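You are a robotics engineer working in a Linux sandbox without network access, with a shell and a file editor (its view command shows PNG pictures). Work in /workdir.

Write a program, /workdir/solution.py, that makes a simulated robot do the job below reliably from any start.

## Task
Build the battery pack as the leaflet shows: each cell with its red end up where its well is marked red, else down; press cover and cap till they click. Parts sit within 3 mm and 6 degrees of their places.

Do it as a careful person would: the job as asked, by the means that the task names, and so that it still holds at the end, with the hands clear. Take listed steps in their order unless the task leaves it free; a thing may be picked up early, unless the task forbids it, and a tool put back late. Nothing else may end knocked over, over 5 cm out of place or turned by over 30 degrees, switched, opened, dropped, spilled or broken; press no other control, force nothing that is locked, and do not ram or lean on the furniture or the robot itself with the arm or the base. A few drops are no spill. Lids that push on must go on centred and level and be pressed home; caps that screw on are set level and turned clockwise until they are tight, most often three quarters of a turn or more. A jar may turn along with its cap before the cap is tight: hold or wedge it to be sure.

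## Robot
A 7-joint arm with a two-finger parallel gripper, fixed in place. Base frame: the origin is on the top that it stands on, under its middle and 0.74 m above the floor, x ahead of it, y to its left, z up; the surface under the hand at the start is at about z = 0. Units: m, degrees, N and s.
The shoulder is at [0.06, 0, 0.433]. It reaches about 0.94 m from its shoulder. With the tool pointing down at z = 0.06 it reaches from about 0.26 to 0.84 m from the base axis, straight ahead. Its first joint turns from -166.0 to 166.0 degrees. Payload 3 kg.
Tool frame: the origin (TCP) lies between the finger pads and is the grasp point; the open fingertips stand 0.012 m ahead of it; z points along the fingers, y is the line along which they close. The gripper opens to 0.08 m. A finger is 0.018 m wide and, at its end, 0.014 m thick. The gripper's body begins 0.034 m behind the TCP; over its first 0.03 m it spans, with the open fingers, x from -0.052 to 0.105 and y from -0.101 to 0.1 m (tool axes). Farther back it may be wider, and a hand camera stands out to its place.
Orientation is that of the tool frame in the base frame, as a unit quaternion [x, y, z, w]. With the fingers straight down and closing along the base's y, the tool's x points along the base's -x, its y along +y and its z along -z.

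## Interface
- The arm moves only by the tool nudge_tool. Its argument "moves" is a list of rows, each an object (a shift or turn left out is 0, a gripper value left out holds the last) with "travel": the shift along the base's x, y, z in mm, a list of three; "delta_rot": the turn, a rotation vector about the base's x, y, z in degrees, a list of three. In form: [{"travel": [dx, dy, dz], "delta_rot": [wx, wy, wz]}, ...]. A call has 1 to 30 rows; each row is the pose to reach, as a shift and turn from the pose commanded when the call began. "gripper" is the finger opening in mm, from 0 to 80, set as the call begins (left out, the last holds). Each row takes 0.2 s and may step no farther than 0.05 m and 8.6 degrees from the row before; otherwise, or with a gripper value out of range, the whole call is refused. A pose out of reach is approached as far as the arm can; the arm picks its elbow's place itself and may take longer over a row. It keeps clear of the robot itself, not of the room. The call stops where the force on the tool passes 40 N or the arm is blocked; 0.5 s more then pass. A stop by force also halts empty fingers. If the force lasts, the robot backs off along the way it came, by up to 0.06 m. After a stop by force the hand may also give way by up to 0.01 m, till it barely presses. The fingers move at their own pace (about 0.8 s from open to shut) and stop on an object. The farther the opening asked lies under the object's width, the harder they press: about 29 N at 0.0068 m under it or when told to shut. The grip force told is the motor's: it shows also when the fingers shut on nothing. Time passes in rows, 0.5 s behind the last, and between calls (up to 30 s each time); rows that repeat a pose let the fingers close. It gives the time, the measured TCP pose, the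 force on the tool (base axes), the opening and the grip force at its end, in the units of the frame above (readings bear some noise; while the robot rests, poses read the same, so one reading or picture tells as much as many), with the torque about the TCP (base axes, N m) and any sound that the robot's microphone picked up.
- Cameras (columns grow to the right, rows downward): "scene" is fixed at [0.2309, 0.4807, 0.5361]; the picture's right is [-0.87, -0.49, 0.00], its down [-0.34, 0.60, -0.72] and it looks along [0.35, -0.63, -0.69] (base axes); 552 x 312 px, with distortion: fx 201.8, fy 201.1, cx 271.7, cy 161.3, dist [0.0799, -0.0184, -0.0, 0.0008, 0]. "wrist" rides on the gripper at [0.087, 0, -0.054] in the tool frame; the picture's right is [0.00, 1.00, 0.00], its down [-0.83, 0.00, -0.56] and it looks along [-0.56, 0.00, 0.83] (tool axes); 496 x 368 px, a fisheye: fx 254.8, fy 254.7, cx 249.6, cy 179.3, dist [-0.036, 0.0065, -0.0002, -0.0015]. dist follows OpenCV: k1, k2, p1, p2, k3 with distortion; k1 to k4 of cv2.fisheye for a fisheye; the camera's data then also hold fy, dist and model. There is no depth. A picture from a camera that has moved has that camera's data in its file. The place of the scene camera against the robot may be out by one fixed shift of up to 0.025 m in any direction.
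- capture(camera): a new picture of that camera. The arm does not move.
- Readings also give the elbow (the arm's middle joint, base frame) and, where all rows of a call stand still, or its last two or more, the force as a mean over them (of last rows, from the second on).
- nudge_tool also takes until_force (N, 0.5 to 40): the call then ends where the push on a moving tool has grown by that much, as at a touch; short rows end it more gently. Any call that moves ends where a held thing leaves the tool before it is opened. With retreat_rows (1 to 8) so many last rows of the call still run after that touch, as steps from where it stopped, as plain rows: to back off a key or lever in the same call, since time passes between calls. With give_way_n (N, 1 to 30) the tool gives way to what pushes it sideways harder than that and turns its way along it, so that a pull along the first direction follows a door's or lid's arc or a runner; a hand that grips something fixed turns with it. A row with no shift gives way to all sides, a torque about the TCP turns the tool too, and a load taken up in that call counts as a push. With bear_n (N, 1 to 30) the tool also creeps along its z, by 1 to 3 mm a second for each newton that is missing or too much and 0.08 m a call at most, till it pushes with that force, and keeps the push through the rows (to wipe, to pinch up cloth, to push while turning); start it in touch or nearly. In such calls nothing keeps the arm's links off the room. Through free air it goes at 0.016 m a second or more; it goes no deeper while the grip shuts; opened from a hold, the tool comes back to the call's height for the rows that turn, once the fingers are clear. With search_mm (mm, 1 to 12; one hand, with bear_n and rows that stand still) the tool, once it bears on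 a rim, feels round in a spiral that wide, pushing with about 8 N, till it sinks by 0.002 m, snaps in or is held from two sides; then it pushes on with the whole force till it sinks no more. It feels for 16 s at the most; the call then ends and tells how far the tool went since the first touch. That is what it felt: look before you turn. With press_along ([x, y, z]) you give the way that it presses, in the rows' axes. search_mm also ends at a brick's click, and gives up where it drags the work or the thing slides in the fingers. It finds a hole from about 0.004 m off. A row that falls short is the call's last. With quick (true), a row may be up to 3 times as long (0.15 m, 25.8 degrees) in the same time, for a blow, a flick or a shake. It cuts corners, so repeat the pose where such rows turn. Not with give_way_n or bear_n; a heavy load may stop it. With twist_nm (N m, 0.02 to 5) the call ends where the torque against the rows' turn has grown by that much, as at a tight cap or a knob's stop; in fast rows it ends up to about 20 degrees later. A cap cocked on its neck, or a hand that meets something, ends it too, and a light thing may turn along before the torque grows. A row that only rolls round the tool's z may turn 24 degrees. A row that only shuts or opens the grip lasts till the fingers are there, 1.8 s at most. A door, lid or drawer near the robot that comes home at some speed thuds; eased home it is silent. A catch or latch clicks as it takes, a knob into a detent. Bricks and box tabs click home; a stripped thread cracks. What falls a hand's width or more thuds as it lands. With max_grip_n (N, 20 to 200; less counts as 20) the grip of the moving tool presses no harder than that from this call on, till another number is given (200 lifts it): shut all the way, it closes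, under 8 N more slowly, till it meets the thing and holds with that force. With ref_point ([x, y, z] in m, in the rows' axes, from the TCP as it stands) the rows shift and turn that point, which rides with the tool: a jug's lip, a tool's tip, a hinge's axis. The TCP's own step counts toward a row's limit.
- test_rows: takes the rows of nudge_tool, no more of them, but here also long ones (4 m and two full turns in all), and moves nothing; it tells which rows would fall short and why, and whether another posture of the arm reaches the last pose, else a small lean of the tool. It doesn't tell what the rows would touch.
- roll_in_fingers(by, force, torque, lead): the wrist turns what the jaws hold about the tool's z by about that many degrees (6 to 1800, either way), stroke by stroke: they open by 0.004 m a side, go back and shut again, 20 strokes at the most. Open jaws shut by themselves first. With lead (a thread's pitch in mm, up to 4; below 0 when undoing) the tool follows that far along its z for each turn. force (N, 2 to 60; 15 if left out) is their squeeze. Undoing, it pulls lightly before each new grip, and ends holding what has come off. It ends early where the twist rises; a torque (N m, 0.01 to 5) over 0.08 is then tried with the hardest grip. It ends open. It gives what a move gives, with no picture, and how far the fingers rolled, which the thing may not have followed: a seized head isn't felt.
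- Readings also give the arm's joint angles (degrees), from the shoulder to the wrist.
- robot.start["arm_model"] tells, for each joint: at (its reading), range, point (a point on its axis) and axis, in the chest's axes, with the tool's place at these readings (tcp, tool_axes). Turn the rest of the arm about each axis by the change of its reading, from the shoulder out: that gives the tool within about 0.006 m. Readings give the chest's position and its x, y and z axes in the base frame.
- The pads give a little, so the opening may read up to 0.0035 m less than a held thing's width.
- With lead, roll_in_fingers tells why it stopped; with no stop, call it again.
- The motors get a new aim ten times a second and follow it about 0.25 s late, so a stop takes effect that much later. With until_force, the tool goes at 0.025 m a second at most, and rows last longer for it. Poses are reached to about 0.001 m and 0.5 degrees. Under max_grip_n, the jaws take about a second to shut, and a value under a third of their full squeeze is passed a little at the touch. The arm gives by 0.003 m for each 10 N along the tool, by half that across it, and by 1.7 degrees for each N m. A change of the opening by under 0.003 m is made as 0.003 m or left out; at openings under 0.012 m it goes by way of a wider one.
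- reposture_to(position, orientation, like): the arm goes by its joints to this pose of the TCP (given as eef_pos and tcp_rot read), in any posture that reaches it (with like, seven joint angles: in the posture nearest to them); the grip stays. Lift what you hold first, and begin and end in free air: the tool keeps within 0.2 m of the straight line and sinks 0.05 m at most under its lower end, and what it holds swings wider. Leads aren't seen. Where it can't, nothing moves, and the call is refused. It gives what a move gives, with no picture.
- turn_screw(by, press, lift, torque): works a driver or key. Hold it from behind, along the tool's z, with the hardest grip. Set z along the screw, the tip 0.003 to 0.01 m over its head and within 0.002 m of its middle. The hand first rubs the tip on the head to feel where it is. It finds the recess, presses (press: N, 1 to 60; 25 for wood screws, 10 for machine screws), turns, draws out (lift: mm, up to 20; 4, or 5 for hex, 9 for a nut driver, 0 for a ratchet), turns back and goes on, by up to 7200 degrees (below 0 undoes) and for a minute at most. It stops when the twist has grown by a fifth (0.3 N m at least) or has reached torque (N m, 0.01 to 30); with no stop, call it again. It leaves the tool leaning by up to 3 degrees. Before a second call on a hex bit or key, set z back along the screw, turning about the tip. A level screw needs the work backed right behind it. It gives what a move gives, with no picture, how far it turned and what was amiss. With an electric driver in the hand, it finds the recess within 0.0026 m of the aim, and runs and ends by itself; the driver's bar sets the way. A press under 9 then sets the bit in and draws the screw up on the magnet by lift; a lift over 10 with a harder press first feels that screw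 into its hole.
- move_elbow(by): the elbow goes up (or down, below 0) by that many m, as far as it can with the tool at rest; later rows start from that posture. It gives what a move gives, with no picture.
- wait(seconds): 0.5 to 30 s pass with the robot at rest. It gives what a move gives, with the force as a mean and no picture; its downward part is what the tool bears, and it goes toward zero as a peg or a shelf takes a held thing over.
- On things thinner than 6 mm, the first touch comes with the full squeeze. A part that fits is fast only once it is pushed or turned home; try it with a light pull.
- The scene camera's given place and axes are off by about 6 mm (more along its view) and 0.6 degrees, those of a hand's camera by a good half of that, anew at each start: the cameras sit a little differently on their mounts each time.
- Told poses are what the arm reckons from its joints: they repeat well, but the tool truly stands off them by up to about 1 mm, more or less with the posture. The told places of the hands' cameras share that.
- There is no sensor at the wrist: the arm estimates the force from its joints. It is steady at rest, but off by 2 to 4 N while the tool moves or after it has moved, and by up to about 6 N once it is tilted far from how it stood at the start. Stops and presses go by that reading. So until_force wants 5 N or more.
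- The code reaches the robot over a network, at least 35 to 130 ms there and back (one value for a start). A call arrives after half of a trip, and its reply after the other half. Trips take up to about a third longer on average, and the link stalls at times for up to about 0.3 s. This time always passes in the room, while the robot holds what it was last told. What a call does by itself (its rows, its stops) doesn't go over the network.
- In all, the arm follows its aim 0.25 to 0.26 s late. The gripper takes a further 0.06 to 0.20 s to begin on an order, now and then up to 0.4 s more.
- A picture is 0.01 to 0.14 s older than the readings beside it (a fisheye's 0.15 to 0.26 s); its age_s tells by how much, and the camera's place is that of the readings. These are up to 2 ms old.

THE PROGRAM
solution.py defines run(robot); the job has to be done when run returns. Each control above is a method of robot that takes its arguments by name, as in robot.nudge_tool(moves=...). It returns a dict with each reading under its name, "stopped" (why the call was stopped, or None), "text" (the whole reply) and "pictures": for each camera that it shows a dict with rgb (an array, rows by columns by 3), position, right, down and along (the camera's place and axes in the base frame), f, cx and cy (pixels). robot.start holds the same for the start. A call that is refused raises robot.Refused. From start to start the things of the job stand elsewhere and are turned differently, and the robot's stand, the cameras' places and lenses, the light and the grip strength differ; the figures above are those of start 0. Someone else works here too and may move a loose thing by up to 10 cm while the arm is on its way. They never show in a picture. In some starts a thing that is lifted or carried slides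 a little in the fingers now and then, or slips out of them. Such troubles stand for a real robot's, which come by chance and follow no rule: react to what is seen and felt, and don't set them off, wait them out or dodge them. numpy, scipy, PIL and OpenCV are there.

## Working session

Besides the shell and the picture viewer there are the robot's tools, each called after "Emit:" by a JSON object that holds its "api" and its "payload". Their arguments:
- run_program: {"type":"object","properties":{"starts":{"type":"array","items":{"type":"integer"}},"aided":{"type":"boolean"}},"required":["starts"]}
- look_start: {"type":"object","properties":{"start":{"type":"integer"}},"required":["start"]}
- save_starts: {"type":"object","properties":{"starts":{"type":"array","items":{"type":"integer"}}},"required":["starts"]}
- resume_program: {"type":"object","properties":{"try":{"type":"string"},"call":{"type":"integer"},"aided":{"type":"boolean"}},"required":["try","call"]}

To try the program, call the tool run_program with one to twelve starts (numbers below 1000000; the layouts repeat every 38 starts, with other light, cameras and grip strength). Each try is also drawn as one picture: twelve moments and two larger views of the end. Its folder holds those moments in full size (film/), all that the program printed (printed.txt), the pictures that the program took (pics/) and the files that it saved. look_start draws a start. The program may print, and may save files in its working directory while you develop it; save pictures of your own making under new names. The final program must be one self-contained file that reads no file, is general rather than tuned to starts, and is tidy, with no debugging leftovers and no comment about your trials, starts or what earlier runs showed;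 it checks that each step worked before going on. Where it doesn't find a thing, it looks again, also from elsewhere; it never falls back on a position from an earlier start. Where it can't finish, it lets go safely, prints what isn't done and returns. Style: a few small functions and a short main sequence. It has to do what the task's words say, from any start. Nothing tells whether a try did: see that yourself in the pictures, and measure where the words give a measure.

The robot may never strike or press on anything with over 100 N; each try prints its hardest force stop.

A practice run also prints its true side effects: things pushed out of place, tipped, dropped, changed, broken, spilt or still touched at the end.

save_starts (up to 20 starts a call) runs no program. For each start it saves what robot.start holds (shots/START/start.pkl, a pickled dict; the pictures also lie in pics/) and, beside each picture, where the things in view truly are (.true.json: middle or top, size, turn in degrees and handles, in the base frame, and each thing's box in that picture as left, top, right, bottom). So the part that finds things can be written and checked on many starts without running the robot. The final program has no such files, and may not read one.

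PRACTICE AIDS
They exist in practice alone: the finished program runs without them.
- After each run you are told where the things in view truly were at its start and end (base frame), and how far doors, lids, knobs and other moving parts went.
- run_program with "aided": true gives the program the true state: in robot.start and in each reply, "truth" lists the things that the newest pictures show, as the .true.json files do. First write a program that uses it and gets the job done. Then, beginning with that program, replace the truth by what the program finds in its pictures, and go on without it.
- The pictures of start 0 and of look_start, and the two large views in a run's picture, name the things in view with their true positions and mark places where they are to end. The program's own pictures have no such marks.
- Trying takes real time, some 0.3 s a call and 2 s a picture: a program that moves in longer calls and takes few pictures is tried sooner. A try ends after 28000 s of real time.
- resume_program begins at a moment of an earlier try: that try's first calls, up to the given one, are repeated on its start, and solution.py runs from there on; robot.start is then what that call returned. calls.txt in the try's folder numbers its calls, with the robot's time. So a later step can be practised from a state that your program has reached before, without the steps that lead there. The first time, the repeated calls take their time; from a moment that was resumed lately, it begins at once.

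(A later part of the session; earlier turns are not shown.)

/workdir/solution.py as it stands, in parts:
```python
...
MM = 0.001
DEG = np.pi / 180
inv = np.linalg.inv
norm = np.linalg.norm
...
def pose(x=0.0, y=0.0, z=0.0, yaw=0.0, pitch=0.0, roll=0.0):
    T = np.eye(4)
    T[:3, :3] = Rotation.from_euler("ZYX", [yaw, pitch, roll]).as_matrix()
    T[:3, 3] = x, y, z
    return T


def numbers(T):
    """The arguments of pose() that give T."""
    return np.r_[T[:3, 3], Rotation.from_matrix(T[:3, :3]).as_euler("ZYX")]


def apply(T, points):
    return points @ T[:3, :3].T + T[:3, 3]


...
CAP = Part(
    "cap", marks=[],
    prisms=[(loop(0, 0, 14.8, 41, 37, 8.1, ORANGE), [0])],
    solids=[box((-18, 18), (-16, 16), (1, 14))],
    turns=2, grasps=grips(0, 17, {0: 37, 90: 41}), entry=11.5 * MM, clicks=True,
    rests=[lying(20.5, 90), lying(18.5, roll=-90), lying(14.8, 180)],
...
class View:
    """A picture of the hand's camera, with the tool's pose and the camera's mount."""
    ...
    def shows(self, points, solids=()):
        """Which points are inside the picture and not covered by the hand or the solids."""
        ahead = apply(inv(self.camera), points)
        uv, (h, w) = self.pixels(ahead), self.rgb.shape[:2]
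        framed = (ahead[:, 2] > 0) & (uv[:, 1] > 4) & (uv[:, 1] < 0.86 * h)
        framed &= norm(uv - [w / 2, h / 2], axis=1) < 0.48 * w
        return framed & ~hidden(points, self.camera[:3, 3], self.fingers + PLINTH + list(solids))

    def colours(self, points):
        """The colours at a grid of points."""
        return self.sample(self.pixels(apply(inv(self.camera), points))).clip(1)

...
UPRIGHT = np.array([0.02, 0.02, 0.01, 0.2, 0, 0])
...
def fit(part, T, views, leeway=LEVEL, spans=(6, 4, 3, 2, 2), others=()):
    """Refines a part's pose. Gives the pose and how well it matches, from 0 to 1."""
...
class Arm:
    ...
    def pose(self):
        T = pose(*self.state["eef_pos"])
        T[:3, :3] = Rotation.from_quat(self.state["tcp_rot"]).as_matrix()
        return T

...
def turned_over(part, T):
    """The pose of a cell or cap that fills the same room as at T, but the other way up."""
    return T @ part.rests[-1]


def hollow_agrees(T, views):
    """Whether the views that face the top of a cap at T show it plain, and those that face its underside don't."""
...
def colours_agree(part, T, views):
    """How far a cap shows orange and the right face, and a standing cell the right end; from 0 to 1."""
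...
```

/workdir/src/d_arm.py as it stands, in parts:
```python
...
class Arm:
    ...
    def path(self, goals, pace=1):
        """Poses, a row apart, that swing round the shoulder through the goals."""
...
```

View /workdir/v/verify.png

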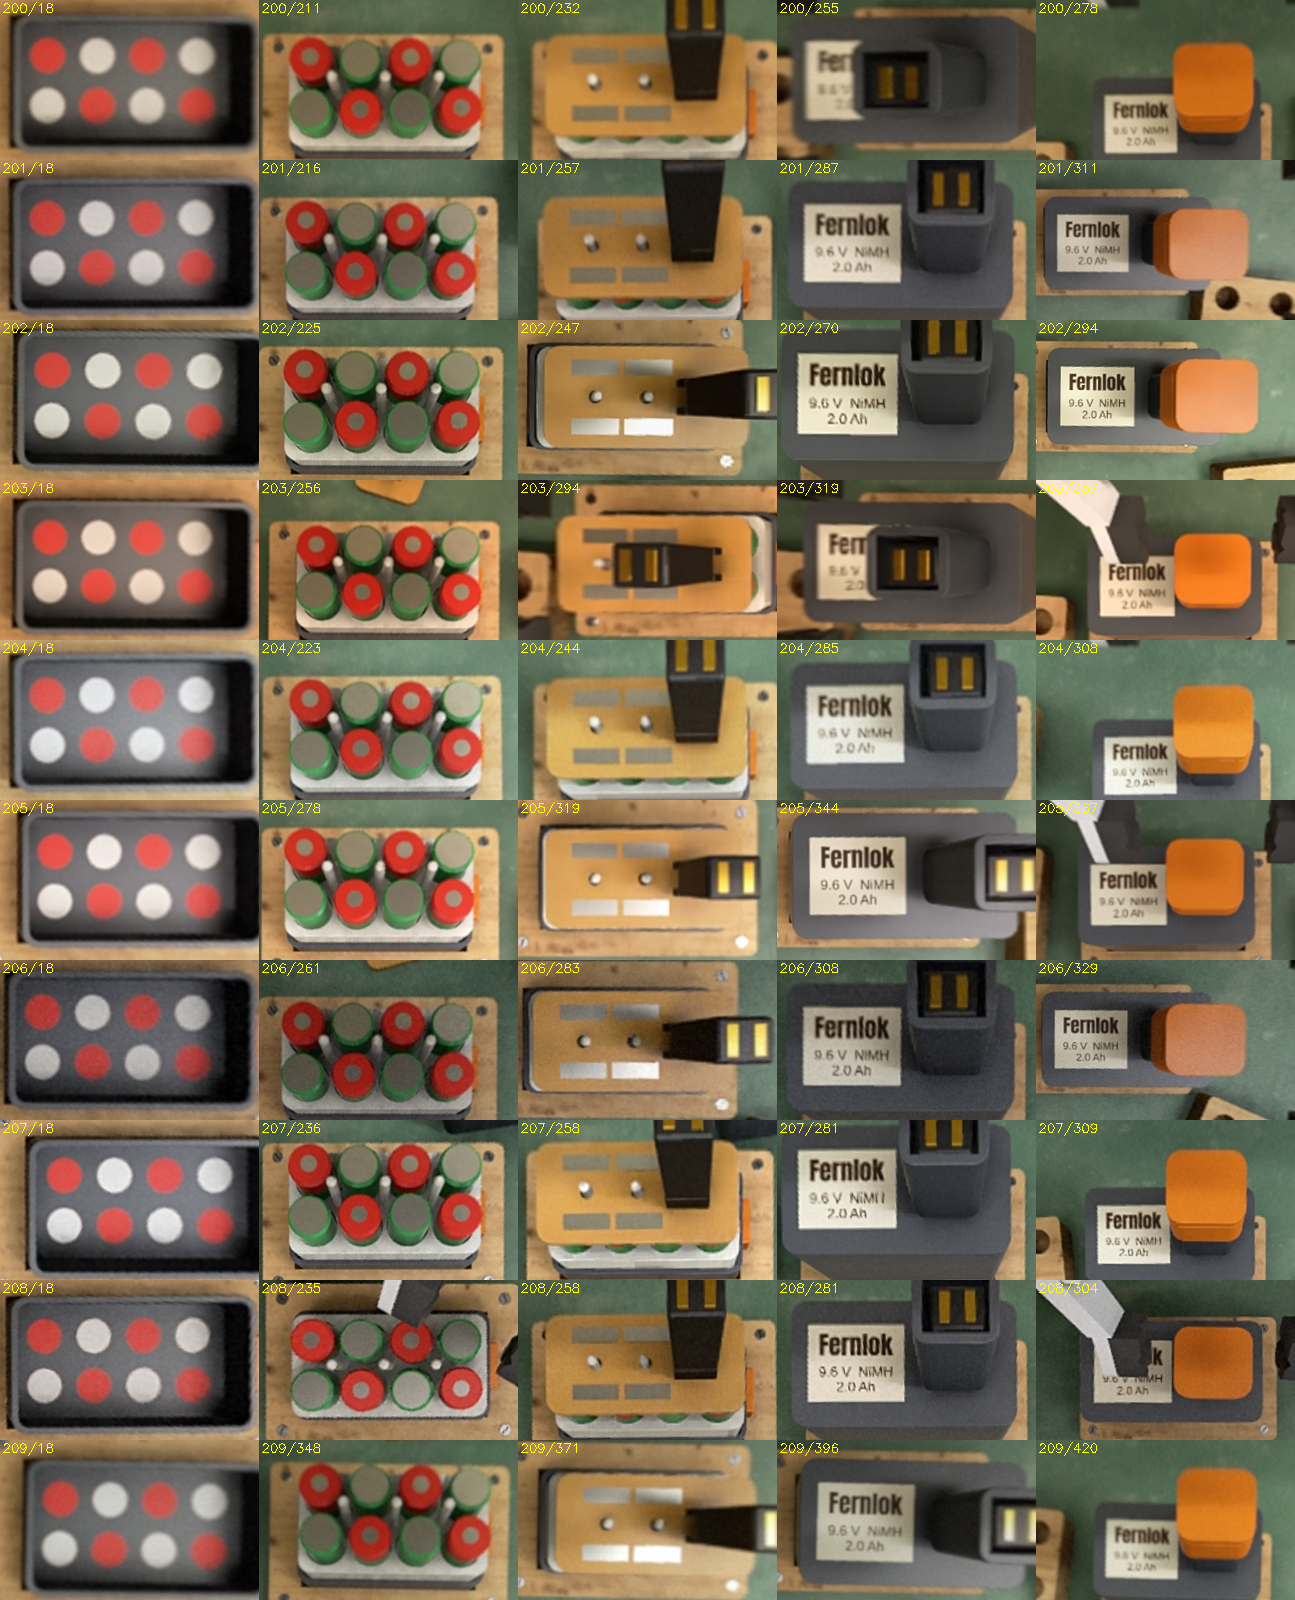

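Emit:
{"api": "run_program", "payload": {"starts": [210,211,212,213,214,215,216,217,218,219], "aided": false}}

```text
start 210: the program ran to its end; ended at 509 s after 360 calls; force stops 0; side effects: none; picture: runs/040_start210/film.png
truly, at the start (base frame, m): cell spacer middle [0.379, 0.116, 0.026], turned -42.0 degrees; battery cell middle [0.322, 0.014, 0.022], turned -139.0 degrees; battery cell middle [0.223, 0.255, 0.027], turned -180.0 degrees; battery cell middle [0.304, 0.361, 0.022], turned -179.0 degrees; battery cell middle [0.277, 0.201, 0.027], turned -180.0 degrees; battery cell middle [0.543, 0.208, 0.027], turned -173.0 degrees; battery cell middle [0.602, 0.094, 0.022], turned 27.0 degrees; battery cell middle [0.535, 0.262, 0.027], turned -173.0 degrees; battery cell middle [0.675, 0.325, 0.022], turned -116.0 degrees; link board middle [0.225, 0.39, 0.023], turned 119.0 degrees; battery cover middle [0.465, 0.378, 0.036], turned -175.0 degrees; terminal cap middle [0.077, 0.249, 0.008], turned -95.0 degrees; battery case middle [0.413, 0.25, 0.021], turned 0.0 degrees; battery pack leaflet middle [0.487, 0.575, 0.133], turned 2.0 degrees; cell stand middle [0.566, 0.238, 0.009], turned 7.0 degrees; cell stand middle [0.25, 0.228, 0.009], turned 0.0 degrees
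truly, at the end (base frame, m): battery cover middle [0.411, 0.249, 0.068], turned 0.0 degrees; terminal cap middle [0.437, 0.249, 0.1], turned -1.0 degrees; battery case middle [0.413, 0.249, 0.021], turned 0.0 degrees; cell stand middle [0.565, 0.238, 0.009], turned 7.0 degrees; cell stand middle [0.25, 0.228, 0.009], turned 0.0 degrees; battery pack leaflet middle [0.487, 0.575, 0.133], turned 2.0 degrees; upper drill shell middle [0.803, 0.27, 0.015], turned 0.0 degrees
Trying again, as the cap is not where it was seen.
Trying again, as the cap is not where it was seen.
Trying again, as the cap is not where it was seen.
Trying again, as the hand could not get at the cap.
The battery pack is built.

start 211: the program ran to its end; ended at 413 s after 307 calls; force stops 0; side effects: none; picture: runs/040_start211/film.png
truly, at the start (base frame, m): cell spacer middle [0.162, 0.362, 0.026], turned 107.0 degrees; battery cell middle [0.194, 0.102, 0.022], turned 103.0 degrees; battery cell middle [0.17, 0.234, 0.027], turned 174.0 degrees; battery cell middle [0.239, 0.287, 0.022], turned 62.0 degrees; battery cell middle [0.218, 0.175, 0.027], turned 174.0 degrees; battery cell middle [0.479, 0.096, 0.027], turned -157.0 degrees; battery cell middle [0.601, 0.155, 0.022], turned -177.0 degrees; battery cell middle [0.458, 0.146, 0.027], turned -157.0 degrees; battery cell middle [0.432, 0.375, 0.022], turned 178.0 degrees; link board middle [0.351, 0.387, 0.023], turned -52.0 degrees; battery cover middle [0.612, 0.354, 0.036], turned 78.0 degrees; terminal cap middle [0.383, 0.135, 0.008], turned 27.0 degrees; cell stand middle [0.194, 0.205, 0.009], turned -6.0 degrees; battery pack leaflet middle [0.382, 0.575, 0.133], turned -1.0 degrees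; battery case middle [0.363, 0.25, 0.021], turned 0.0 degrees
truly, at the end (base frame, m): battery cover middle [0.361, 0.249, 0.068], turned 0.0 degrees; terminal cap middle [0.387, 0.249, 0.1], turned 0.0 degrees; battery case middle [0.363, 0.249, 0.021], turned 0.0 degrees; cell stand middle [0.493, 0.132, 0.009], turned 23.0 degrees; cell stand middle [0.194, 0.205, 0.009], turned -6.0 degrees; battery pack leaflet middle [0.382, 0.575, 0.133], turned -1.0 degrees; upper drill shell middle [0.753, 0.27, 0.015], turned 0.0 degrees
Trying again, as the arm fell short.
The battery pack is built.

start 212: the program ran to its end; ended at 390 s after 308 calls; force stops 0; side effects: none; picture: runs/040_start212/film.png
truly, at the start (base frame, m): cell spacer middle [0.219, 0.338, 0.026], turned -122.0 degrees; battery cell middle [0.247, 0.15, 0.027], turned 158.0 degrees; battery cell middle [0.267, 0.2, 0.027], turned 158.0 degrees; battery cell middle [0.504, 0.277, 0.022], turned 5.0 degrees; battery cell middle [0.297, 0.13, 0.027], turned 158.0 degrees; battery cell middle [0.555, 0.04, 0.027], turned -151.0 degrees; battery cell middle [0.626, -0.02, 0.022], turned 80.0 degrees; battery cell middle [0.529, 0.087, 0.027], turned -151.0 degrees; battery cell middle [0.706, 0.148, 0.022], turned -137.0 degrees; link board middle [0.493, 0.354, 0.023], turned -31.0 degrees; battery cover middle [0.65, 0.262, 0.036], turned -26.0 degrees; terminal cap middle [0.354, 0.331, 0.008], turned 33.0 degrees; cell stand middle [0.282, 0.165, 0.009], turned -22.0 degrees; battery pack leaflet middle [0.46, 0.524, 0.133], turned 0.0 degrees; battery case middle [0.463, 0.2, 0.021], turned 0.0 degrees
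truly, at the end (base frame, m): battery cover middle [0.461, 0.199, 0.068], turned 0.0 degrees; terminal cap middle [0.487, 0.199, 0.1], turned 0.0 degrees; battery case middle [0.463, 0.199, 0.021], turned 0.0 degrees; cell stand middle [0.565, 0.076, 0.009], turned 29.0 degrees; cell stand middle [0.282, 0.165, 0.009], turned -22.0 degrees; battery pack leaflet middle [0.46, 0.524, 0.133], turned 0.0 degrees; upper drill shell middle [0.853, 0.22, 0.015], turned 0.0 degrees
Trying again, as the red-up cell is not where it was seen.
The battery pack is built.

start 213: the program ran to its end; ended at 574 s after 394 calls; force stops 0; side effects: none; picture: runs/040_start213/film.png
truly, at the start (base frame, m): cell spacer middle [0.164, 0.465, 0.026], turned 94.0 degrees; battery cell middle [0.314, 0.031, 0.022], turned -38.0 degrees; battery cell middle [0.174, 0.264, 0.027], turned 171.0 degrees; battery cell middle [0.511, 0.338, 0.022], turned 83.0 degrees; battery cell middle [0.218, 0.202, 0.027], turned 171.0 degrees; battery cell middle [0.525, 0.145, 0.027], turned 151.0 degrees; battery cell middle [0.678, 0.185, 0.022], turned 135.0 degrees; battery cell middle [0.552, 0.192, 0.027], turned 151.0 degrees; battery cell middle [0.683, 0.234, 0.022], turned -42.0 degrees; link board middle [0.304, 0.374, 0.023], turned 26.0 degrees; battery cover middle [0.631, 0.349, 0.036], turned -148.0 degrees; terminal cap middle [0.001, 0.275, 0.008], turned -48.0 degrees; battery case middle [0.413, 0.25, 0.021], turned 0.0 degrees; battery pack leaflet middle [0.43, 0.569, 0.133], turned 1.0 degrees; cell stand middle [0.562, 0.155, 0.009], turned -29.0 degrees; cell stand middle [0.196, 0.233, 0.009], turned -9.0 degrees
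truly, at the end (base frame, m): battery cover middle [0.411, 0.249, 0.068], turned 0.0 degrees; terminal cap middle [0.437, 0.249, 0.1], turned -180.0 degrees; battery case middle [0.413, 0.249, 0.021], turned 0.0 degrees; cell stand middle [0.562, 0.155, 0.009], turned -29.0 degrees; cell stand middle [0.196, 0.233, 0.009], turned -9.0 degrees; battery pack leaflet middle [0.43, 0.569, 0.133], turned 1.0 degrees; upper drill shell middle [0.803, 0.271, 0.015], turned 0.0 degrees
Trying again, as the spacer is not where it was seen.
Trying again, as the red-up cell slipped from the fingers.
Trying again, as the red-up cell slipped from the fingers.
Trying again, as the cover slipped from the fingers.
The battery pack is built.

start 214: the program ran to its end; ended at 370 s after 298 calls; force stops 0; side effects: none; picture: runs/040_start214/film.png
truly, at the start (base frame, m): cell spacer middle [0.238, 0.401, 0.026], turned 72.0 degrees; battery cell middle [-0.004, 0.267, 0.022], turned 126.0 degrees; battery cell middle [0.037, 0.334, 0.027], turned -109.0 degrees; battery cell middle [0.012, 0.495, 0.022], turned 87.0 degrees; battery cell middle [0.106, 0.367, 0.027], turned -109.0 degrees; battery cell middle [0.298, 0.538, 0.027], turned -133.0 degrees; battery cell middle [0.381, 0.67, 0.022], turned 152.0 degrees; battery cell middle [0.259, 0.575, 0.027], turned -133.0 degrees; battery cell middle [0.25, 0.661, 0.022], turned -16.0 degrees; link board middle [0.083, 0.642, 0.023], turned 134.0 degrees; battery cover middle [0.19, 0.734, 0.036], turned -54.0 degrees; terminal cap middle [-0.191, 0.352, 0.008], turned 45.0 degrees
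truly, at the end (base frame, m): battery cover middle [0.15, 0.502, 0.068], turned 45.0 degrees; terminal cap middle [0.168, 0.52, 0.1], turned 45.0 degrees; battery case middle [0.151, 0.504, 0.021], turned 45.0 degrees; cell stand middle [0.297, 0.576, 0.009], turned 47.0 degrees; cell stand middle [0.071, 0.35, 0.009], turned 71.0 degrees; battery pack leaflet middle [-0.08, 0.731, 0.133], turned 45.0 degrees; upper drill shell middle [0.412, 0.794, 0.015], turned 45.0 degrees
The battery pack is built.

start 215: the program ran to its end; ended at 388 s after 299 calls; force stops 0; side effects: none; picture: runs/040_start215/film.png
truly, at the start (base frame, m): cell spacer middle [0.053, 0.341, 0.026], turned -36.0 degrees; battery cell middle [0.304, 0.013, 0.022], turned 132.0 degrees; battery cell middle [0.191, 0.289, 0.027], turned 176.0 degrees; battery cell middle [0.348, 0.392, 0.022], turned -37.0 degrees; battery cell middle [0.241, 0.23, 0.027], turned 176.0 degrees; battery cell middle [0.545, 0.179, 0.027], turned 177.0 degrees; battery cell middle [0.514, 0.025, 0.022], turned -8.0 degrees; battery cell middle [0.547, 0.233, 0.027], turned 177.0 degrees; battery cell middle [0.597, 0.281, 0.022], turned 40.0 degrees; link board middle [0.43, 0.149, 0.023], turned -171.0 degrees; battery cover middle [0.62, 0.376, 0.036], turned -41.0 degrees; terminal cap middle [0.221, 0.416, 0.008], turned 179.0 degrees; battery case middle [0.413, 0.25, 0.021], turned 0.0 degrees; cell stand middle [0.216, 0.259, 0.009], turned -4.0 degrees; battery pack leaflet middle [0.41, 0.574, 0.133], turned -2.0 degrees; cell stand middle [0.573, 0.204, 0.009], turned -3.0 degrees
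truly, at the end (base frame, m): battery cover middle [0.411, 0.249, 0.068], turned 0.0 degrees; terminal cap middle [0.437, 0.249, 0.1], turned 179.0 degrees; battery case middle [0.413, 0.249, 0.021], turned 0.0 degrees; cell stand middle [0.573, 0.204, 0.009], turned -3.0 degrees; cell stand middle [0.216, 0.259, 0.009], turned -4.0 degrees; battery pack leaflet middle [0.41, 0.574, 0.133], turned -2.0 degrees; upper drill shell middle [0.803, 0.27, 0.015], turned 0.0 degrees
The battery pack is built.

start 216: the program ran to its end; ended at 354 s after 285 calls; force stops 0; side effects: none; picture: runs/040_start216/film.png
truly, at the start (base frame, m): cell spacer middle [0.197, 0.325, 0.026], turned -43.0 degrees; battery cell middle [0.263, 0.138, 0.027], turned 180.0 degrees; battery cell middle [0.263, 0.192, 0.027], turned 180.0 degrees; battery cell middle [0.345, 0.305, 0.022], turned -62.0 degrees; battery cell middle [0.317, 0.138, 0.027], turned 180.0 degrees; battery cell middle [0.603, 0.138, 0.027], turned 180.0 degrees; battery cell middle [0.701, 0.252, 0.022], turned -78.0 degrees; battery cell middle [0.603, 0.192, 0.027], turned 180.0 degrees; battery cell middle [0.492, 0.107, 0.022], turned 163.0 degrees; link board middle [0.313, -0.016, 0.023], turned -59.0 degrees; battery cover middle [0.513, -0.016, 0.036], turned -170.0 degrees; terminal cap middle [0.431, 0.105, 0.008], turned -31.0 degrees; battery case middle [0.463, 0.2, 0.021], turned 0.0 degrees; cell stand middle [0.63, 0.165, 0.009], turned 0.0 degrees; cell stand middle [0.29, 0.165, 0.009], turned 0.0 degrees
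truly, at the end (base frame, m): battery cover middle [0.461, 0.199, 0.068], turned 1.0 degrees; terminal cap middle [0.487, 0.2, 0.1], turned 1.0 degrees; battery case middle [0.463, 0.199, 0.021], turned 0.0 degrees; cell stand middle [0.63, 0.165, 0.009], turned 0.0 degrees; cell stand middle [0.29, 0.165, 0.009], turned 0.0 degrees; battery pack leaflet middle [0.376, 0.515, 0.133], turned 1.0 degrees; upper drill shell middle [0.853, 0.221, 0.015], turned 0.0 degrees
The battery pack is built.

start 217: the program ran to its end; ended at 365 s after 292 calls; force stops 0; side effects: none; picture: runs/040_start217/film.png
truly, at the start (base frame, m): cell spacer middle [0.373, 0.314, 0.026], turned 135.0 degrees; battery cell middle [0.264, 0.134, 0.027], turned -161.0 degrees; battery cell middle [0.246, 0.185, 0.027], turned -161.0 degrees; battery cell middle [0.489, 0.357, 0.022], turned -99.0 degrees; battery cell middle [0.315, 0.151, 0.027], turned -161.0 degrees; battery cell middle [0.6, 0.038, 0.027], turned 176.0 degrees; battery cell middle [0.593, 0.167, 0.022], turned 23.0 degrees; battery cell middle [0.604, 0.092, 0.027], turned 176.0 degrees; battery cell middle [0.742, 0.204, 0.022], turned 36.0 degrees; link board middle [0.4, -0.007, 0.023], turned -159.0 degrees; battery cover middle [0.551, 0.29, 0.036], turned 175.0 degrees; terminal cap middle [0.157, 0.256, 0.008], turned 44.0 degrees; cell stand middle [0.629, 0.063, 0.009], turned -4.0 degrees; battery case middle [0.463, 0.2, 0.021], turned 0.0 degrees; cell stand middle [0.281, 0.168, 0.009], turned 19.0 degrees
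truly, at the end (base frame, m): battery cover middle [0.461, 0.199, 0.068], turned 0.0 degrees; terminal cap middle [0.487, 0.199, 0.1], turned 1.0 degrees; battery case middle [0.463, 0.199, 0.021], turned 0.0 degrees; cell stand middle [0.629, 0.063, 0.009], turned -4.0 degrees; cell stand middle [0.28, 0.168, 0.009], turned 18.0 degrees; battery pack leaflet middle [0.494, 0.498, 0.133], turned -2.0 degrees; upper drill shell middle [0.853, 0.221, 0.015], turned 0.0 degrees
The battery pack is built.

start 218: the program ran to its end; ended at 376 s after 283 calls; force stops 0; side effects: none; picture: runs/040_start218/film.png
truly, at the start (base frame, m): cell spacer middle [0.248, 0.388, 0.026], turned -70.0 degrees; battery cell middle [0.182, 0.195, 0.027], turned -166.0 degrees; battery cell middle [0.169, 0.247, 0.027], turned -166.0 degrees; battery cell middle [0.362, 0.143, 0.022], turned -32.0 degrees; battery cell middle [0.234, 0.208, 0.027], turned -166.0 degrees; battery cell middle [0.446, 0.096, 0.027], turned 145.0 degrees; battery cell middle [0.602, 0.061, 0.022], turned 167.0 degrees; battery cell middle [0.476, 0.141, 0.027], turned 145.0 degrees; battery cell middle [0.679, 0.224, 0.022], turned -166.0 degrees; link board middle [0.397, 0.388, 0.023], turned -133.0 degrees; battery cover middle [0.607, 0.371, 0.036], turned 41.0 degrees; terminal cap middle [0.263, 0.082, 0.008], turned 108.0 degrees; battery pack leaflet middle [0.41, 0.574, 0.133], turned 0.0 degrees; cell stand middle [0.202, 0.227, 0.009], turned 14.0 degrees; battery case middle [0.413, 0.25, 0.021], turned 0.0 degrees
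truly, at the end (base frame, m): battery cover middle [0.411, 0.25, 0.068], turned 1.0 degrees; terminal cap middle [0.437, 0.25, 0.1], turned 179.0 degrees; battery case middle [0.413, 0.25, 0.021], turned 0.0 degrees; cell stand middle [0.483, 0.103, 0.009], turned -35.0 degrees; cell stand middle [0.202, 0.227, 0.009], turned 14.0 degrees; battery pack leaflet middle [0.41, 0.574, 0.133], turned 0.0 degrees; upper drill shell middle [0.803, 0.271, 0.015], turned 0.0 degrees
The battery pack is built.

start 219: the program ran to its end; ended at 350 s after 282 calls; force stops 0; side effects: none; picture: runs/040_start219/film.png
truly, at the start (base frame, m): cell spacer middle [0.479, 0.044, 0.026], turned -102.0 degrees; battery cell middle [0.241, 0.175, 0.027], turned -142.0 degrees; battery cell middle [0.208, 0.218, 0.027], turned -142.0 degrees; battery cell middle [0.287, 0.354, 0.022], turned -90.0 degrees; battery cell middle [0.284, 0.209, 0.027], turned -142.0 degrees; battery cell middle [0.604, 0.15, 0.027], turned -180.0 degrees; battery cell middle [0.604, -0.005, 0.022], turned 8.0 degrees; battery cell middle [0.604, 0.204, 0.027], turned -180.0 degrees; battery cell middle [0.619, 0.08, 0.022], turned -88.0 degrees; link board middle [0.386, 0.329, 0.023], turned 108.0 degrees; battery cover middle [0.609, 0.323, 0.036], turned 83.0 degrees; terminal cap middle [0.216, 0.409, 0.008], turned 139.0 degrees; battery case middle [0.463, 0.2, 0.021], turned 0.0 degrees; cell stand middle [0.631, 0.177, 0.009], turned 0.0 degrees; cell stand middle [0.246, 0.213, 0.009], turned 38.0 degrees; battery pack leaflet middle [0.559, 0.509, 0.133], turned 1.0 degrees
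truly, at the end (base frame, m): battery cover middle [0.461, 0.199, 0.068], turned 0.0 degrees; terminal cap middle [0.487, 0.199, 0.1], turned -180.0 degrees; battery case middle [0.463, 0.199, 0.021], turned 0.0 degrees; cell stand middle [0.631, 0.177, 0.009], turned 1.0 degrees; cell stand middle [0.246, 0.213, 0.009], turned 38.0 degrees; battery pack leaflet middle [0.559, 0.509, 0.133], turned 1.0 degrees; upper drill shell middle [0.853, 0.22, 0.015], turned 0.0 degrees
The battery pack is built.
```

```bash
cd /workdir && python verify.py 040 210:0.413:0.25:0 211:0.363:0.25:0 212:0.463:0.2:0 213:0.413:0.25:0 214:0.151:0.504:45 215:0.413:0.25:0 216:0.463:0.2:0 217:0.463:0.2:0 218:0.413:0.25:0 219:0.463:0.2:0; python - <<'EOF'
import glob,os,cv2,numpy as np
d='/workdir/runs/040_start210'
pics=sorted(glob.glob(d+'/pics/*_wrist.png'),key=lambda p:int(os.path.basename(p).split('_')[0]))
sel=pics[-27:-3]
ims=[]
for p in sel:
    im=cv2.resize(cv2.imread(p),None,fx=0.5,fy=0.5,interpolation=cv2.INTER_AREA); cv2.putText(im,os.path.basename(p)[:3],(2,14),0,0.5,(0,255,255),1); ims.append(im)
cv2.imwrite('/workdir/v/m.png',np.vstack([np.hstack(ims[i:i+6]) for i in range(0,24,6)]))
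EOF
```

```text
210 12
211 12
212 12
213 12
214 12
215 12
216 12
217 12
218 12
219 12
```

View /workdir/v/verify.png

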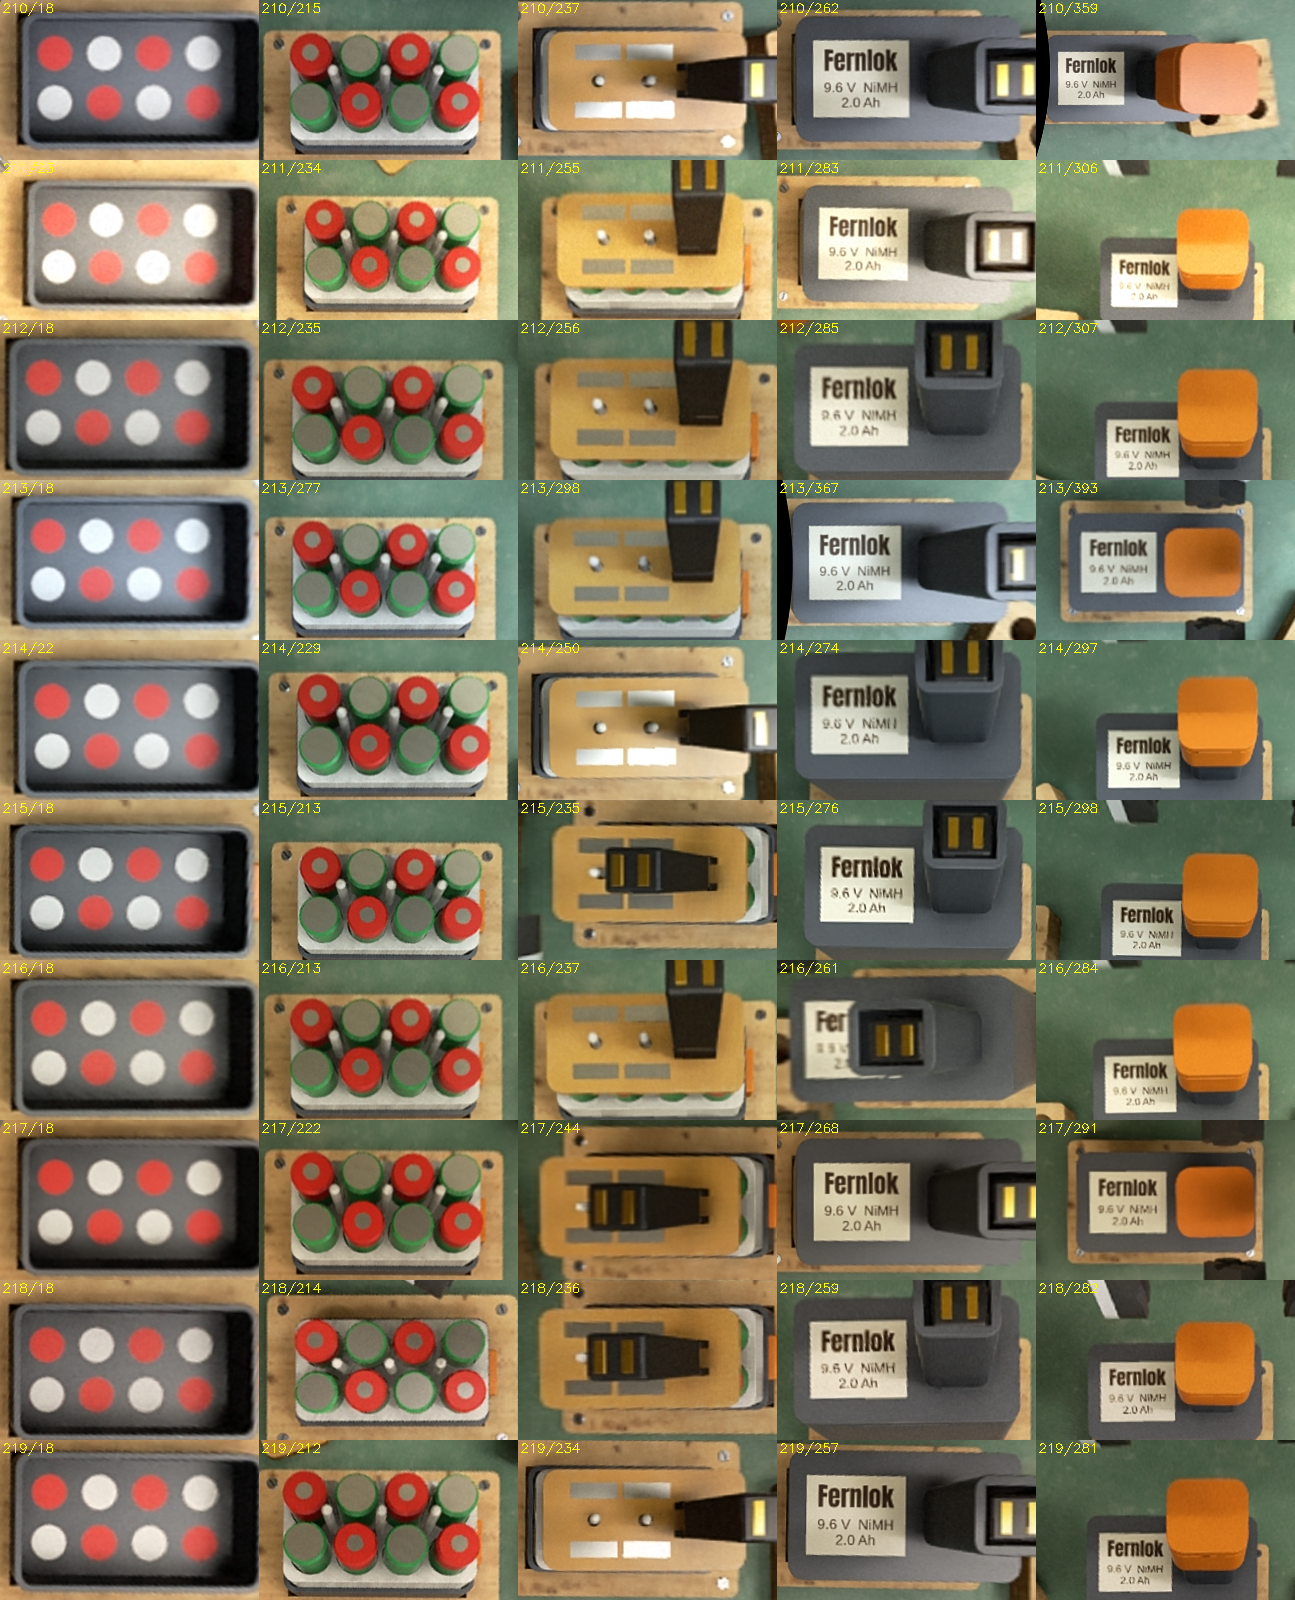

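View /workdir/v/m.png

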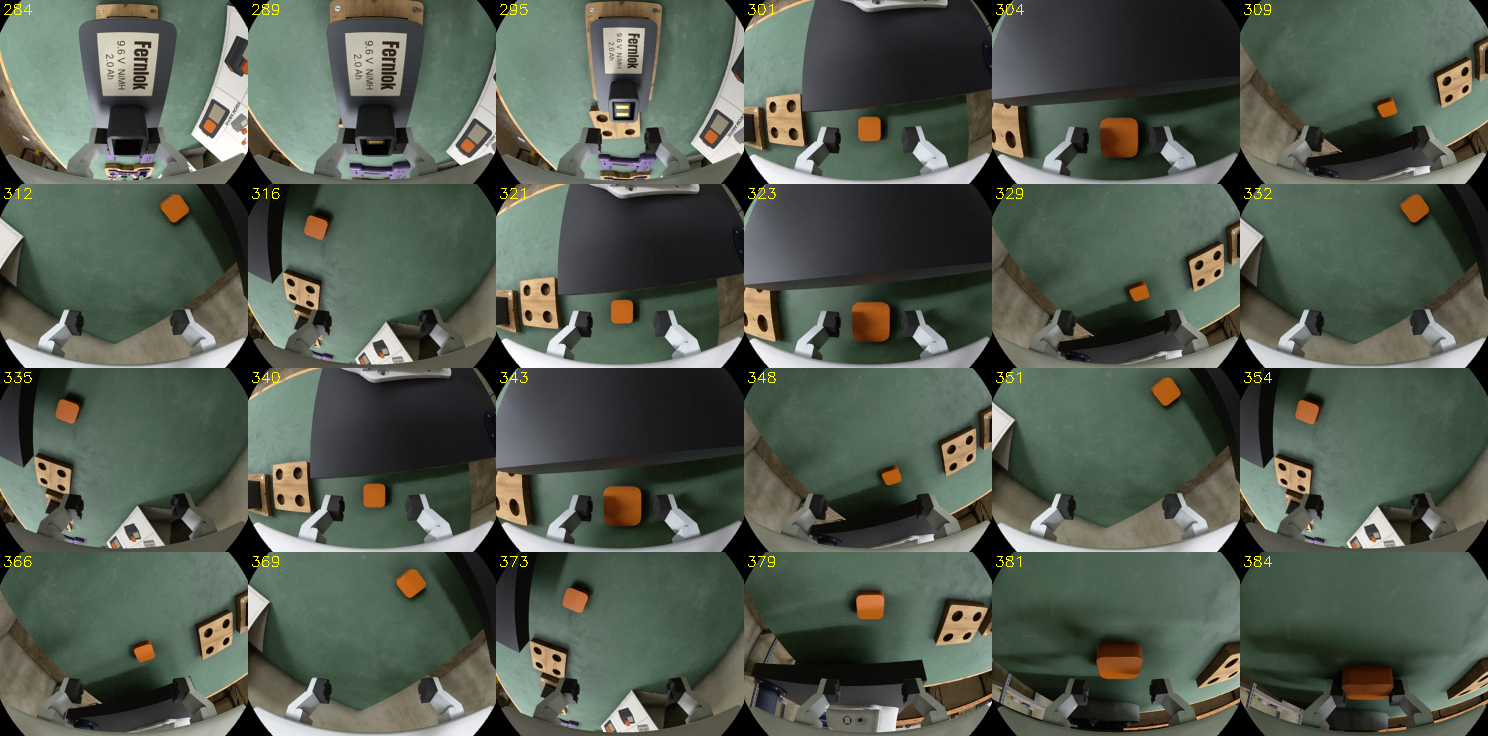

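```bash
cd /workdir && cat > t50.py <<'EOF'
import json,cv2,numpy as np,importlib.util
sp=importlib.util.spec_from_file_location('s','/workdir/solution.py'); s=importlib.util.module_from_spec(sp); import sys; sys.modules['s']=s; sp.loader.exec_module(s)
from s import *
def load(p):
    j=json.load(open(p+'.json')); j['rgb']=cv2.imread(p+'.png')[...,::-1]
    cam=np.eye(4); cam[:3]=np.transpose([j[k] for k in('right','down','along','position')])
    M=np.eye(4); M[:3]=np.array([[0,1,0],[-.829,0,-.559],[-.559,0,.829],[.087,0,-.054]]).T
    return View(j,cam@inv(M),M,0.058)
for n in (301,304,321,323,340,343,379,381):
    v=load(f'runs/040_start210/pics/{n}_wrist')
    T0=pose(0.077,0.249,0,-95*DEG) if n<370 else pose(*v.tool[:2,3],0,-95*DEG)
    T,m=fit(CAP,T0,[v],UPRIGHT,(16,12,8,6,4,3,2,2))
    face=np.moveaxis(np.mgrid[-16:17,-14:15,0:1][...,0],0,-1)*MM
    eye=apply(inv(T),v.camera[:3,3]); pts=apply(turned_over(CAP,T),face)
    shade=np.log(v.colours(pts)[...,0]+10)
    relief=np.median(abs(gaussian_filter(shade,0.7)-gaussian_filter(shade,2)))+0.001
    print(n,(numbers(T)/[MM,MM,MM,DEG,DEG,DEG]).round(1),round(m,2),'eye',round(norm(eye),3),'relief',round(relief,4),hollow_agrees(T,[v]),colours_agree(CAP,T,[v]))
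EOF
python t50.py; ls t4*.py | xargs grep -l -i hollow; python -c "
import pickle;c=pickle.load(open('/workdir/caps.pkl','rb'));print(type(c),len(c),[type(x) for x in c[0]])"
```

```text
301 [ 76.2 250.5  -0.  -94.9   0.    0. ] 1.0 eye 0.227 relief 0.0031 True 1.0
304 [ 76.  250.7  -0.9 -94.7   0.    0. ] 0.98 eye 0.141 relief 0.0085 False 0.0
321 [ 76.4 250.3   0.4 -95.3   0.    0. ] 1.0 eye 0.233 relief 0.0032 True 1.0
323 [ 76.  250.9  -1.2 -94.9   0.    0. ] 0.93 eye 0.142 relief 0.0088 False 0.0
340 [ 7.630e+01  2.502e+02 -1.000e-01 -9.490e+01  0.000e+00  0.000e+00] 1.0 eye 0.234 relief 0.003 True 1.0
343 [ 76.2 250.9  -1.2 -94.7   0.    0. ] 0.95 eye 0.142 relief 0.0087 False 0.0
379 [ 78.4 271.    0.7 -95.4   0.    0. ] 0.91 eye 0.189 relief 0.0033 True 1.0
381 [ 78.7 270.8   1.2 -95.6   0.    0. ] 0.85 eye 0.12 relief 0.005 True 1.0
<class 'list'> 280 [<class 'str'>, <class 'int'>, <class 'str'>, <class 'bool'>, <class 'numpy.ndarray'>, <class 'numpy.float64'>, <class 'numpy.float64'>, <class 'dict'>, <class 'numpy.ndarray'>, <class 'numpy.ndarray'>, <class 'float'>]
```

```bash
cd /workdir && grep -l caps.pkl *.py; cat $(grep -l "caps.pkl" t*.py | tail -1) | head -50; python -c "
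import pickle;c=pickle.load(open('/workdir/caps.pkl','rb'));print([x if not hasattr(x,'shape') or x.size<4 else x.shape for x in c[0][:7]],c[0][7].keys(),c[0][8].shape,c[0][9].shape,c[0][10])"
```

```text
t43.py
t44.py
t45.py
t49.py
from t47 import *
V,b=at_step('037_start127',CAP); T=pose(.1372,-.3321,0,-113.9*DEG)
face=np.moveaxis(np.mgrid[-16:17, -14:15, 0:1][..., 0], 0, -1) * MM
ims=[]
for i in range(96,112):
    v=V[i-1]; P=apply(turned_over(CAP,T),face); sh=np.log(v.colours(P)[...,0]+10); eye=apply(inv(T),v.camera[:3,3])
    print(i,v.tag,round(norm(eye),3),np.median(abs(gaussian_filter(sh,.7)-gaussian_filter(sh,2))).round(4),np.median(abs(gaussian_filter(sh,1)-gaussian_filter(sh,4))).round(4),v.shows(P.reshape(-1,3)).mean().round(2))
    if 99<=i<=103: ims.append(cv2.resize(v.colours(P).astype(np.uint8)[...,::-1],None,fx=6,fy=6))
mont(ims,5)
D=pickle.load(open('caps.pkl','rb')); R=[]
for run,i,tag,fl,T,m,dist,lens,tool,mount,w in D:
    v=View(lens,tool,mount,w); sh=np.log(v.colours(apply(turned_over(CAP,T),face))[...,0]+10)
    R.append((fl,dist,np.median(abs(gaussian_filter(sh,.7)-gaussian_filter(sh,2))),tag=='pick'))
R=np.array(R); np.set_printoptions(precision=4,suppress=True)
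for lo,hi in((0,.13),(.13,.2),(.2,.4)):
  for pk in(0,1):
    s=R[(R[:,0]==0)&(R[:,1]>lo)&(R[:,1]<=hi)&(R[:,3]==pk)]
    if len(s): print(lo,pk,len(s),np.percentile(s[:,2],[50,90,97,100]))
['032_start100', 75, 'approach', False, (4, 4), np.float64(0.8928571428571429), np.float64(0.13062746618232207)] dict_keys(['position', 'right', 'down', 'along', 'f', 'cx', 'cy', 'fy', 'dist', 'model', 'age_s', 'rgb']) (4, 4) (4, 4) 0.0596
```

```bash
cd /workdir && cat > t51.py <<'EOF'
import pickle,numpy as np,importlib.util,sys
sp=importlib.util.spec_from_file_location('s','/workdir/solution.py'); s=importlib.util.module_from_spec(sp); sys.modules['s']=s; sp.loader.exec_module(s)
from s import *
face=np.moveaxis(np.mgrid[-16:17, -14:15, 0:1][..., 0], 0, -1) * MM
D=pickle.load(open('caps.pkl','rb')); R=[]
for run,i,tag,fl,T,m,dist,lens,tool,mount,w in D:
    v=View(lens,tool,mount,w); P=apply(turned_over(CAP,T),face); sh=np.log(v.colours(P)[...,0]+10)
    R.append((fl,dist,np.median(abs(gaussian_filter(sh,.7)-gaussian_filter(sh,2)))+.001,v.shows(P.reshape(-1,3)).mean()))
R=np.array(R); np.set_printoptions(precision=4,suppress=True)
for lo,hi in((0,.1),(.1,.12),(.12,.135),(.135,.16),(.16,.2),(.2,.25),(.25,.5)):
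  for fl in(0,1):
    q=R[(R[:,0]==fl)&(R[:,1]>lo)&(R[:,1]<=hi)&(R[:,3]>.8)]
    if len(q): print(lo,hi,'hollow' if fl else 'top   ',len(q),np.percentile(q[:,2],[0,10,50,90,100]))
EOF
python t51.py
```

```text
0.1 0.12 top    21 [0.0032 0.0056 0.0075 0.0102 0.0107]
0.1 0.12 hollow 7 [0.015  0.0166 0.0265 0.0413 0.0462]
0.12 0.135 top    27 [0.0021 0.0028 0.0045 0.0052 0.0054]
0.12 0.135 hollow 8 [0.0166 0.0168 0.0216 0.0327 0.0483]
0.135 0.16 top    22 [0.0021 0.0023 0.0031 0.0042 0.0059]
0.135 0.16 hollow 11 [0.0146 0.0156 0.0199 0.0321 0.0375]
0.16 0.2 top    50 [0.0019 0.0022 0.0027 0.0035 0.0098]
0.16 0.2 hollow 8 [0.0148 0.0158 0.0218 0.0222 0.0222]
0.2 0.25 top    31 [0.0016 0.0022 0.0029 0.0038 0.0102]
0.2 0.25 hollow 32 [0.0127 0.0145 0.0185 0.0214 0.0266]
0.25 0.5 top    40 [0.002  0.0021 0.0029 0.0036 0.0098]
0.25 0.5 hollow 14 [0.0143 0.0148 0.0192 0.0206 0.0226]
```

```bash
cd /workdir && cat > events.py <<'EOF'
import sys,json,glob,os,numpy as np,cv2
rows=[]
for d in sys.argv[1:]:
    d='runs/'+d
    pics=sorted(glob.glob(d+'/pics/*_wrist.png'),key=lambda p:int(os.path.basename(p).split('_')[0]))
    z=[]
    for p in pics:
        j=json.load(open(p[:-4]+'.json')); R=np.array([j['right'],j['down'],j['along']]).T
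        Rt=R@np.array([[0,1,0],[-.83,0,-.56],[-.56,0,.83]]); z.append(np.array(j['position'])-Rt@[0.087,0,-0.054])
    z=np.array(z); ev=[i for i in range(8,len(z)-2) if np.ptp(z[i:i+3],axis=0).max()<0.012 and abs(z[i,2]-0.16)<0.07]
    ev=[i for i in ev if i-1 not in ev]
    print(d,ev,open(d+'/printed.txt').read().replace('Trying again, as the','').replace('\n',' '))
    for i in ev:
        ims=[]
        for k in (i-2,i-1,i+1):
            im=cv2.resize(cv2.imread(pics[k]),None,fx=0.45,fy=0.45,interpolation=cv2.INTER_AREA); cv2.putText(im,d[-3:]+'/'+os.path.basename(pics[k])[:3],(2,14),0,0.5,(0,255,255),1); ims.append(im)
        rows.append(np.hstack(ims))
if len(rows)%2: rows.append(0*rows[0])
cv2.imwrite('v/m.png',np.vstack([np.hstack(rows[i:i+2]) for i in range(0,len(rows),2)]))
EOF
python events.py 039_start201 039_start203 039_start205 039_start208 039_start209 040_start211 040_start212 040_start213
```

```text
runs/039_start201 [57]  link board is not where it was seen. The battery pack is built. 
runs/039_start203 [43, 62, 78]  white-up cell is not where it was seen.  link board is not where it was seen.  cap is not where it was seen. The battery pack is built. 
runs/039_start205 [19, 35, 75]  red-up cell slipped from the fingers.  red-up cell slipped from the fingers.  link board is not where it was seen. The battery pack is built. 
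runs/039_start208 [12]  spacer is not where it was seen. The battery pack is built. 
runs/039_start209 [12]  spacer is not where it was seen. The battery pack is built. 
runs/040_start211 [42]  arm fell short. The battery pack is built. 
runs/040_start212 [18]  red-up cell is not where it was seen. The battery pack is built. 
runs/040_start213 [12, 24, 30, 82]  spacer is not where it was seen.  red-up cell slipped from the fingers.  red-up cell slipped from the fingers.  cover slipped from the fingers. The battery pack is built. 
```

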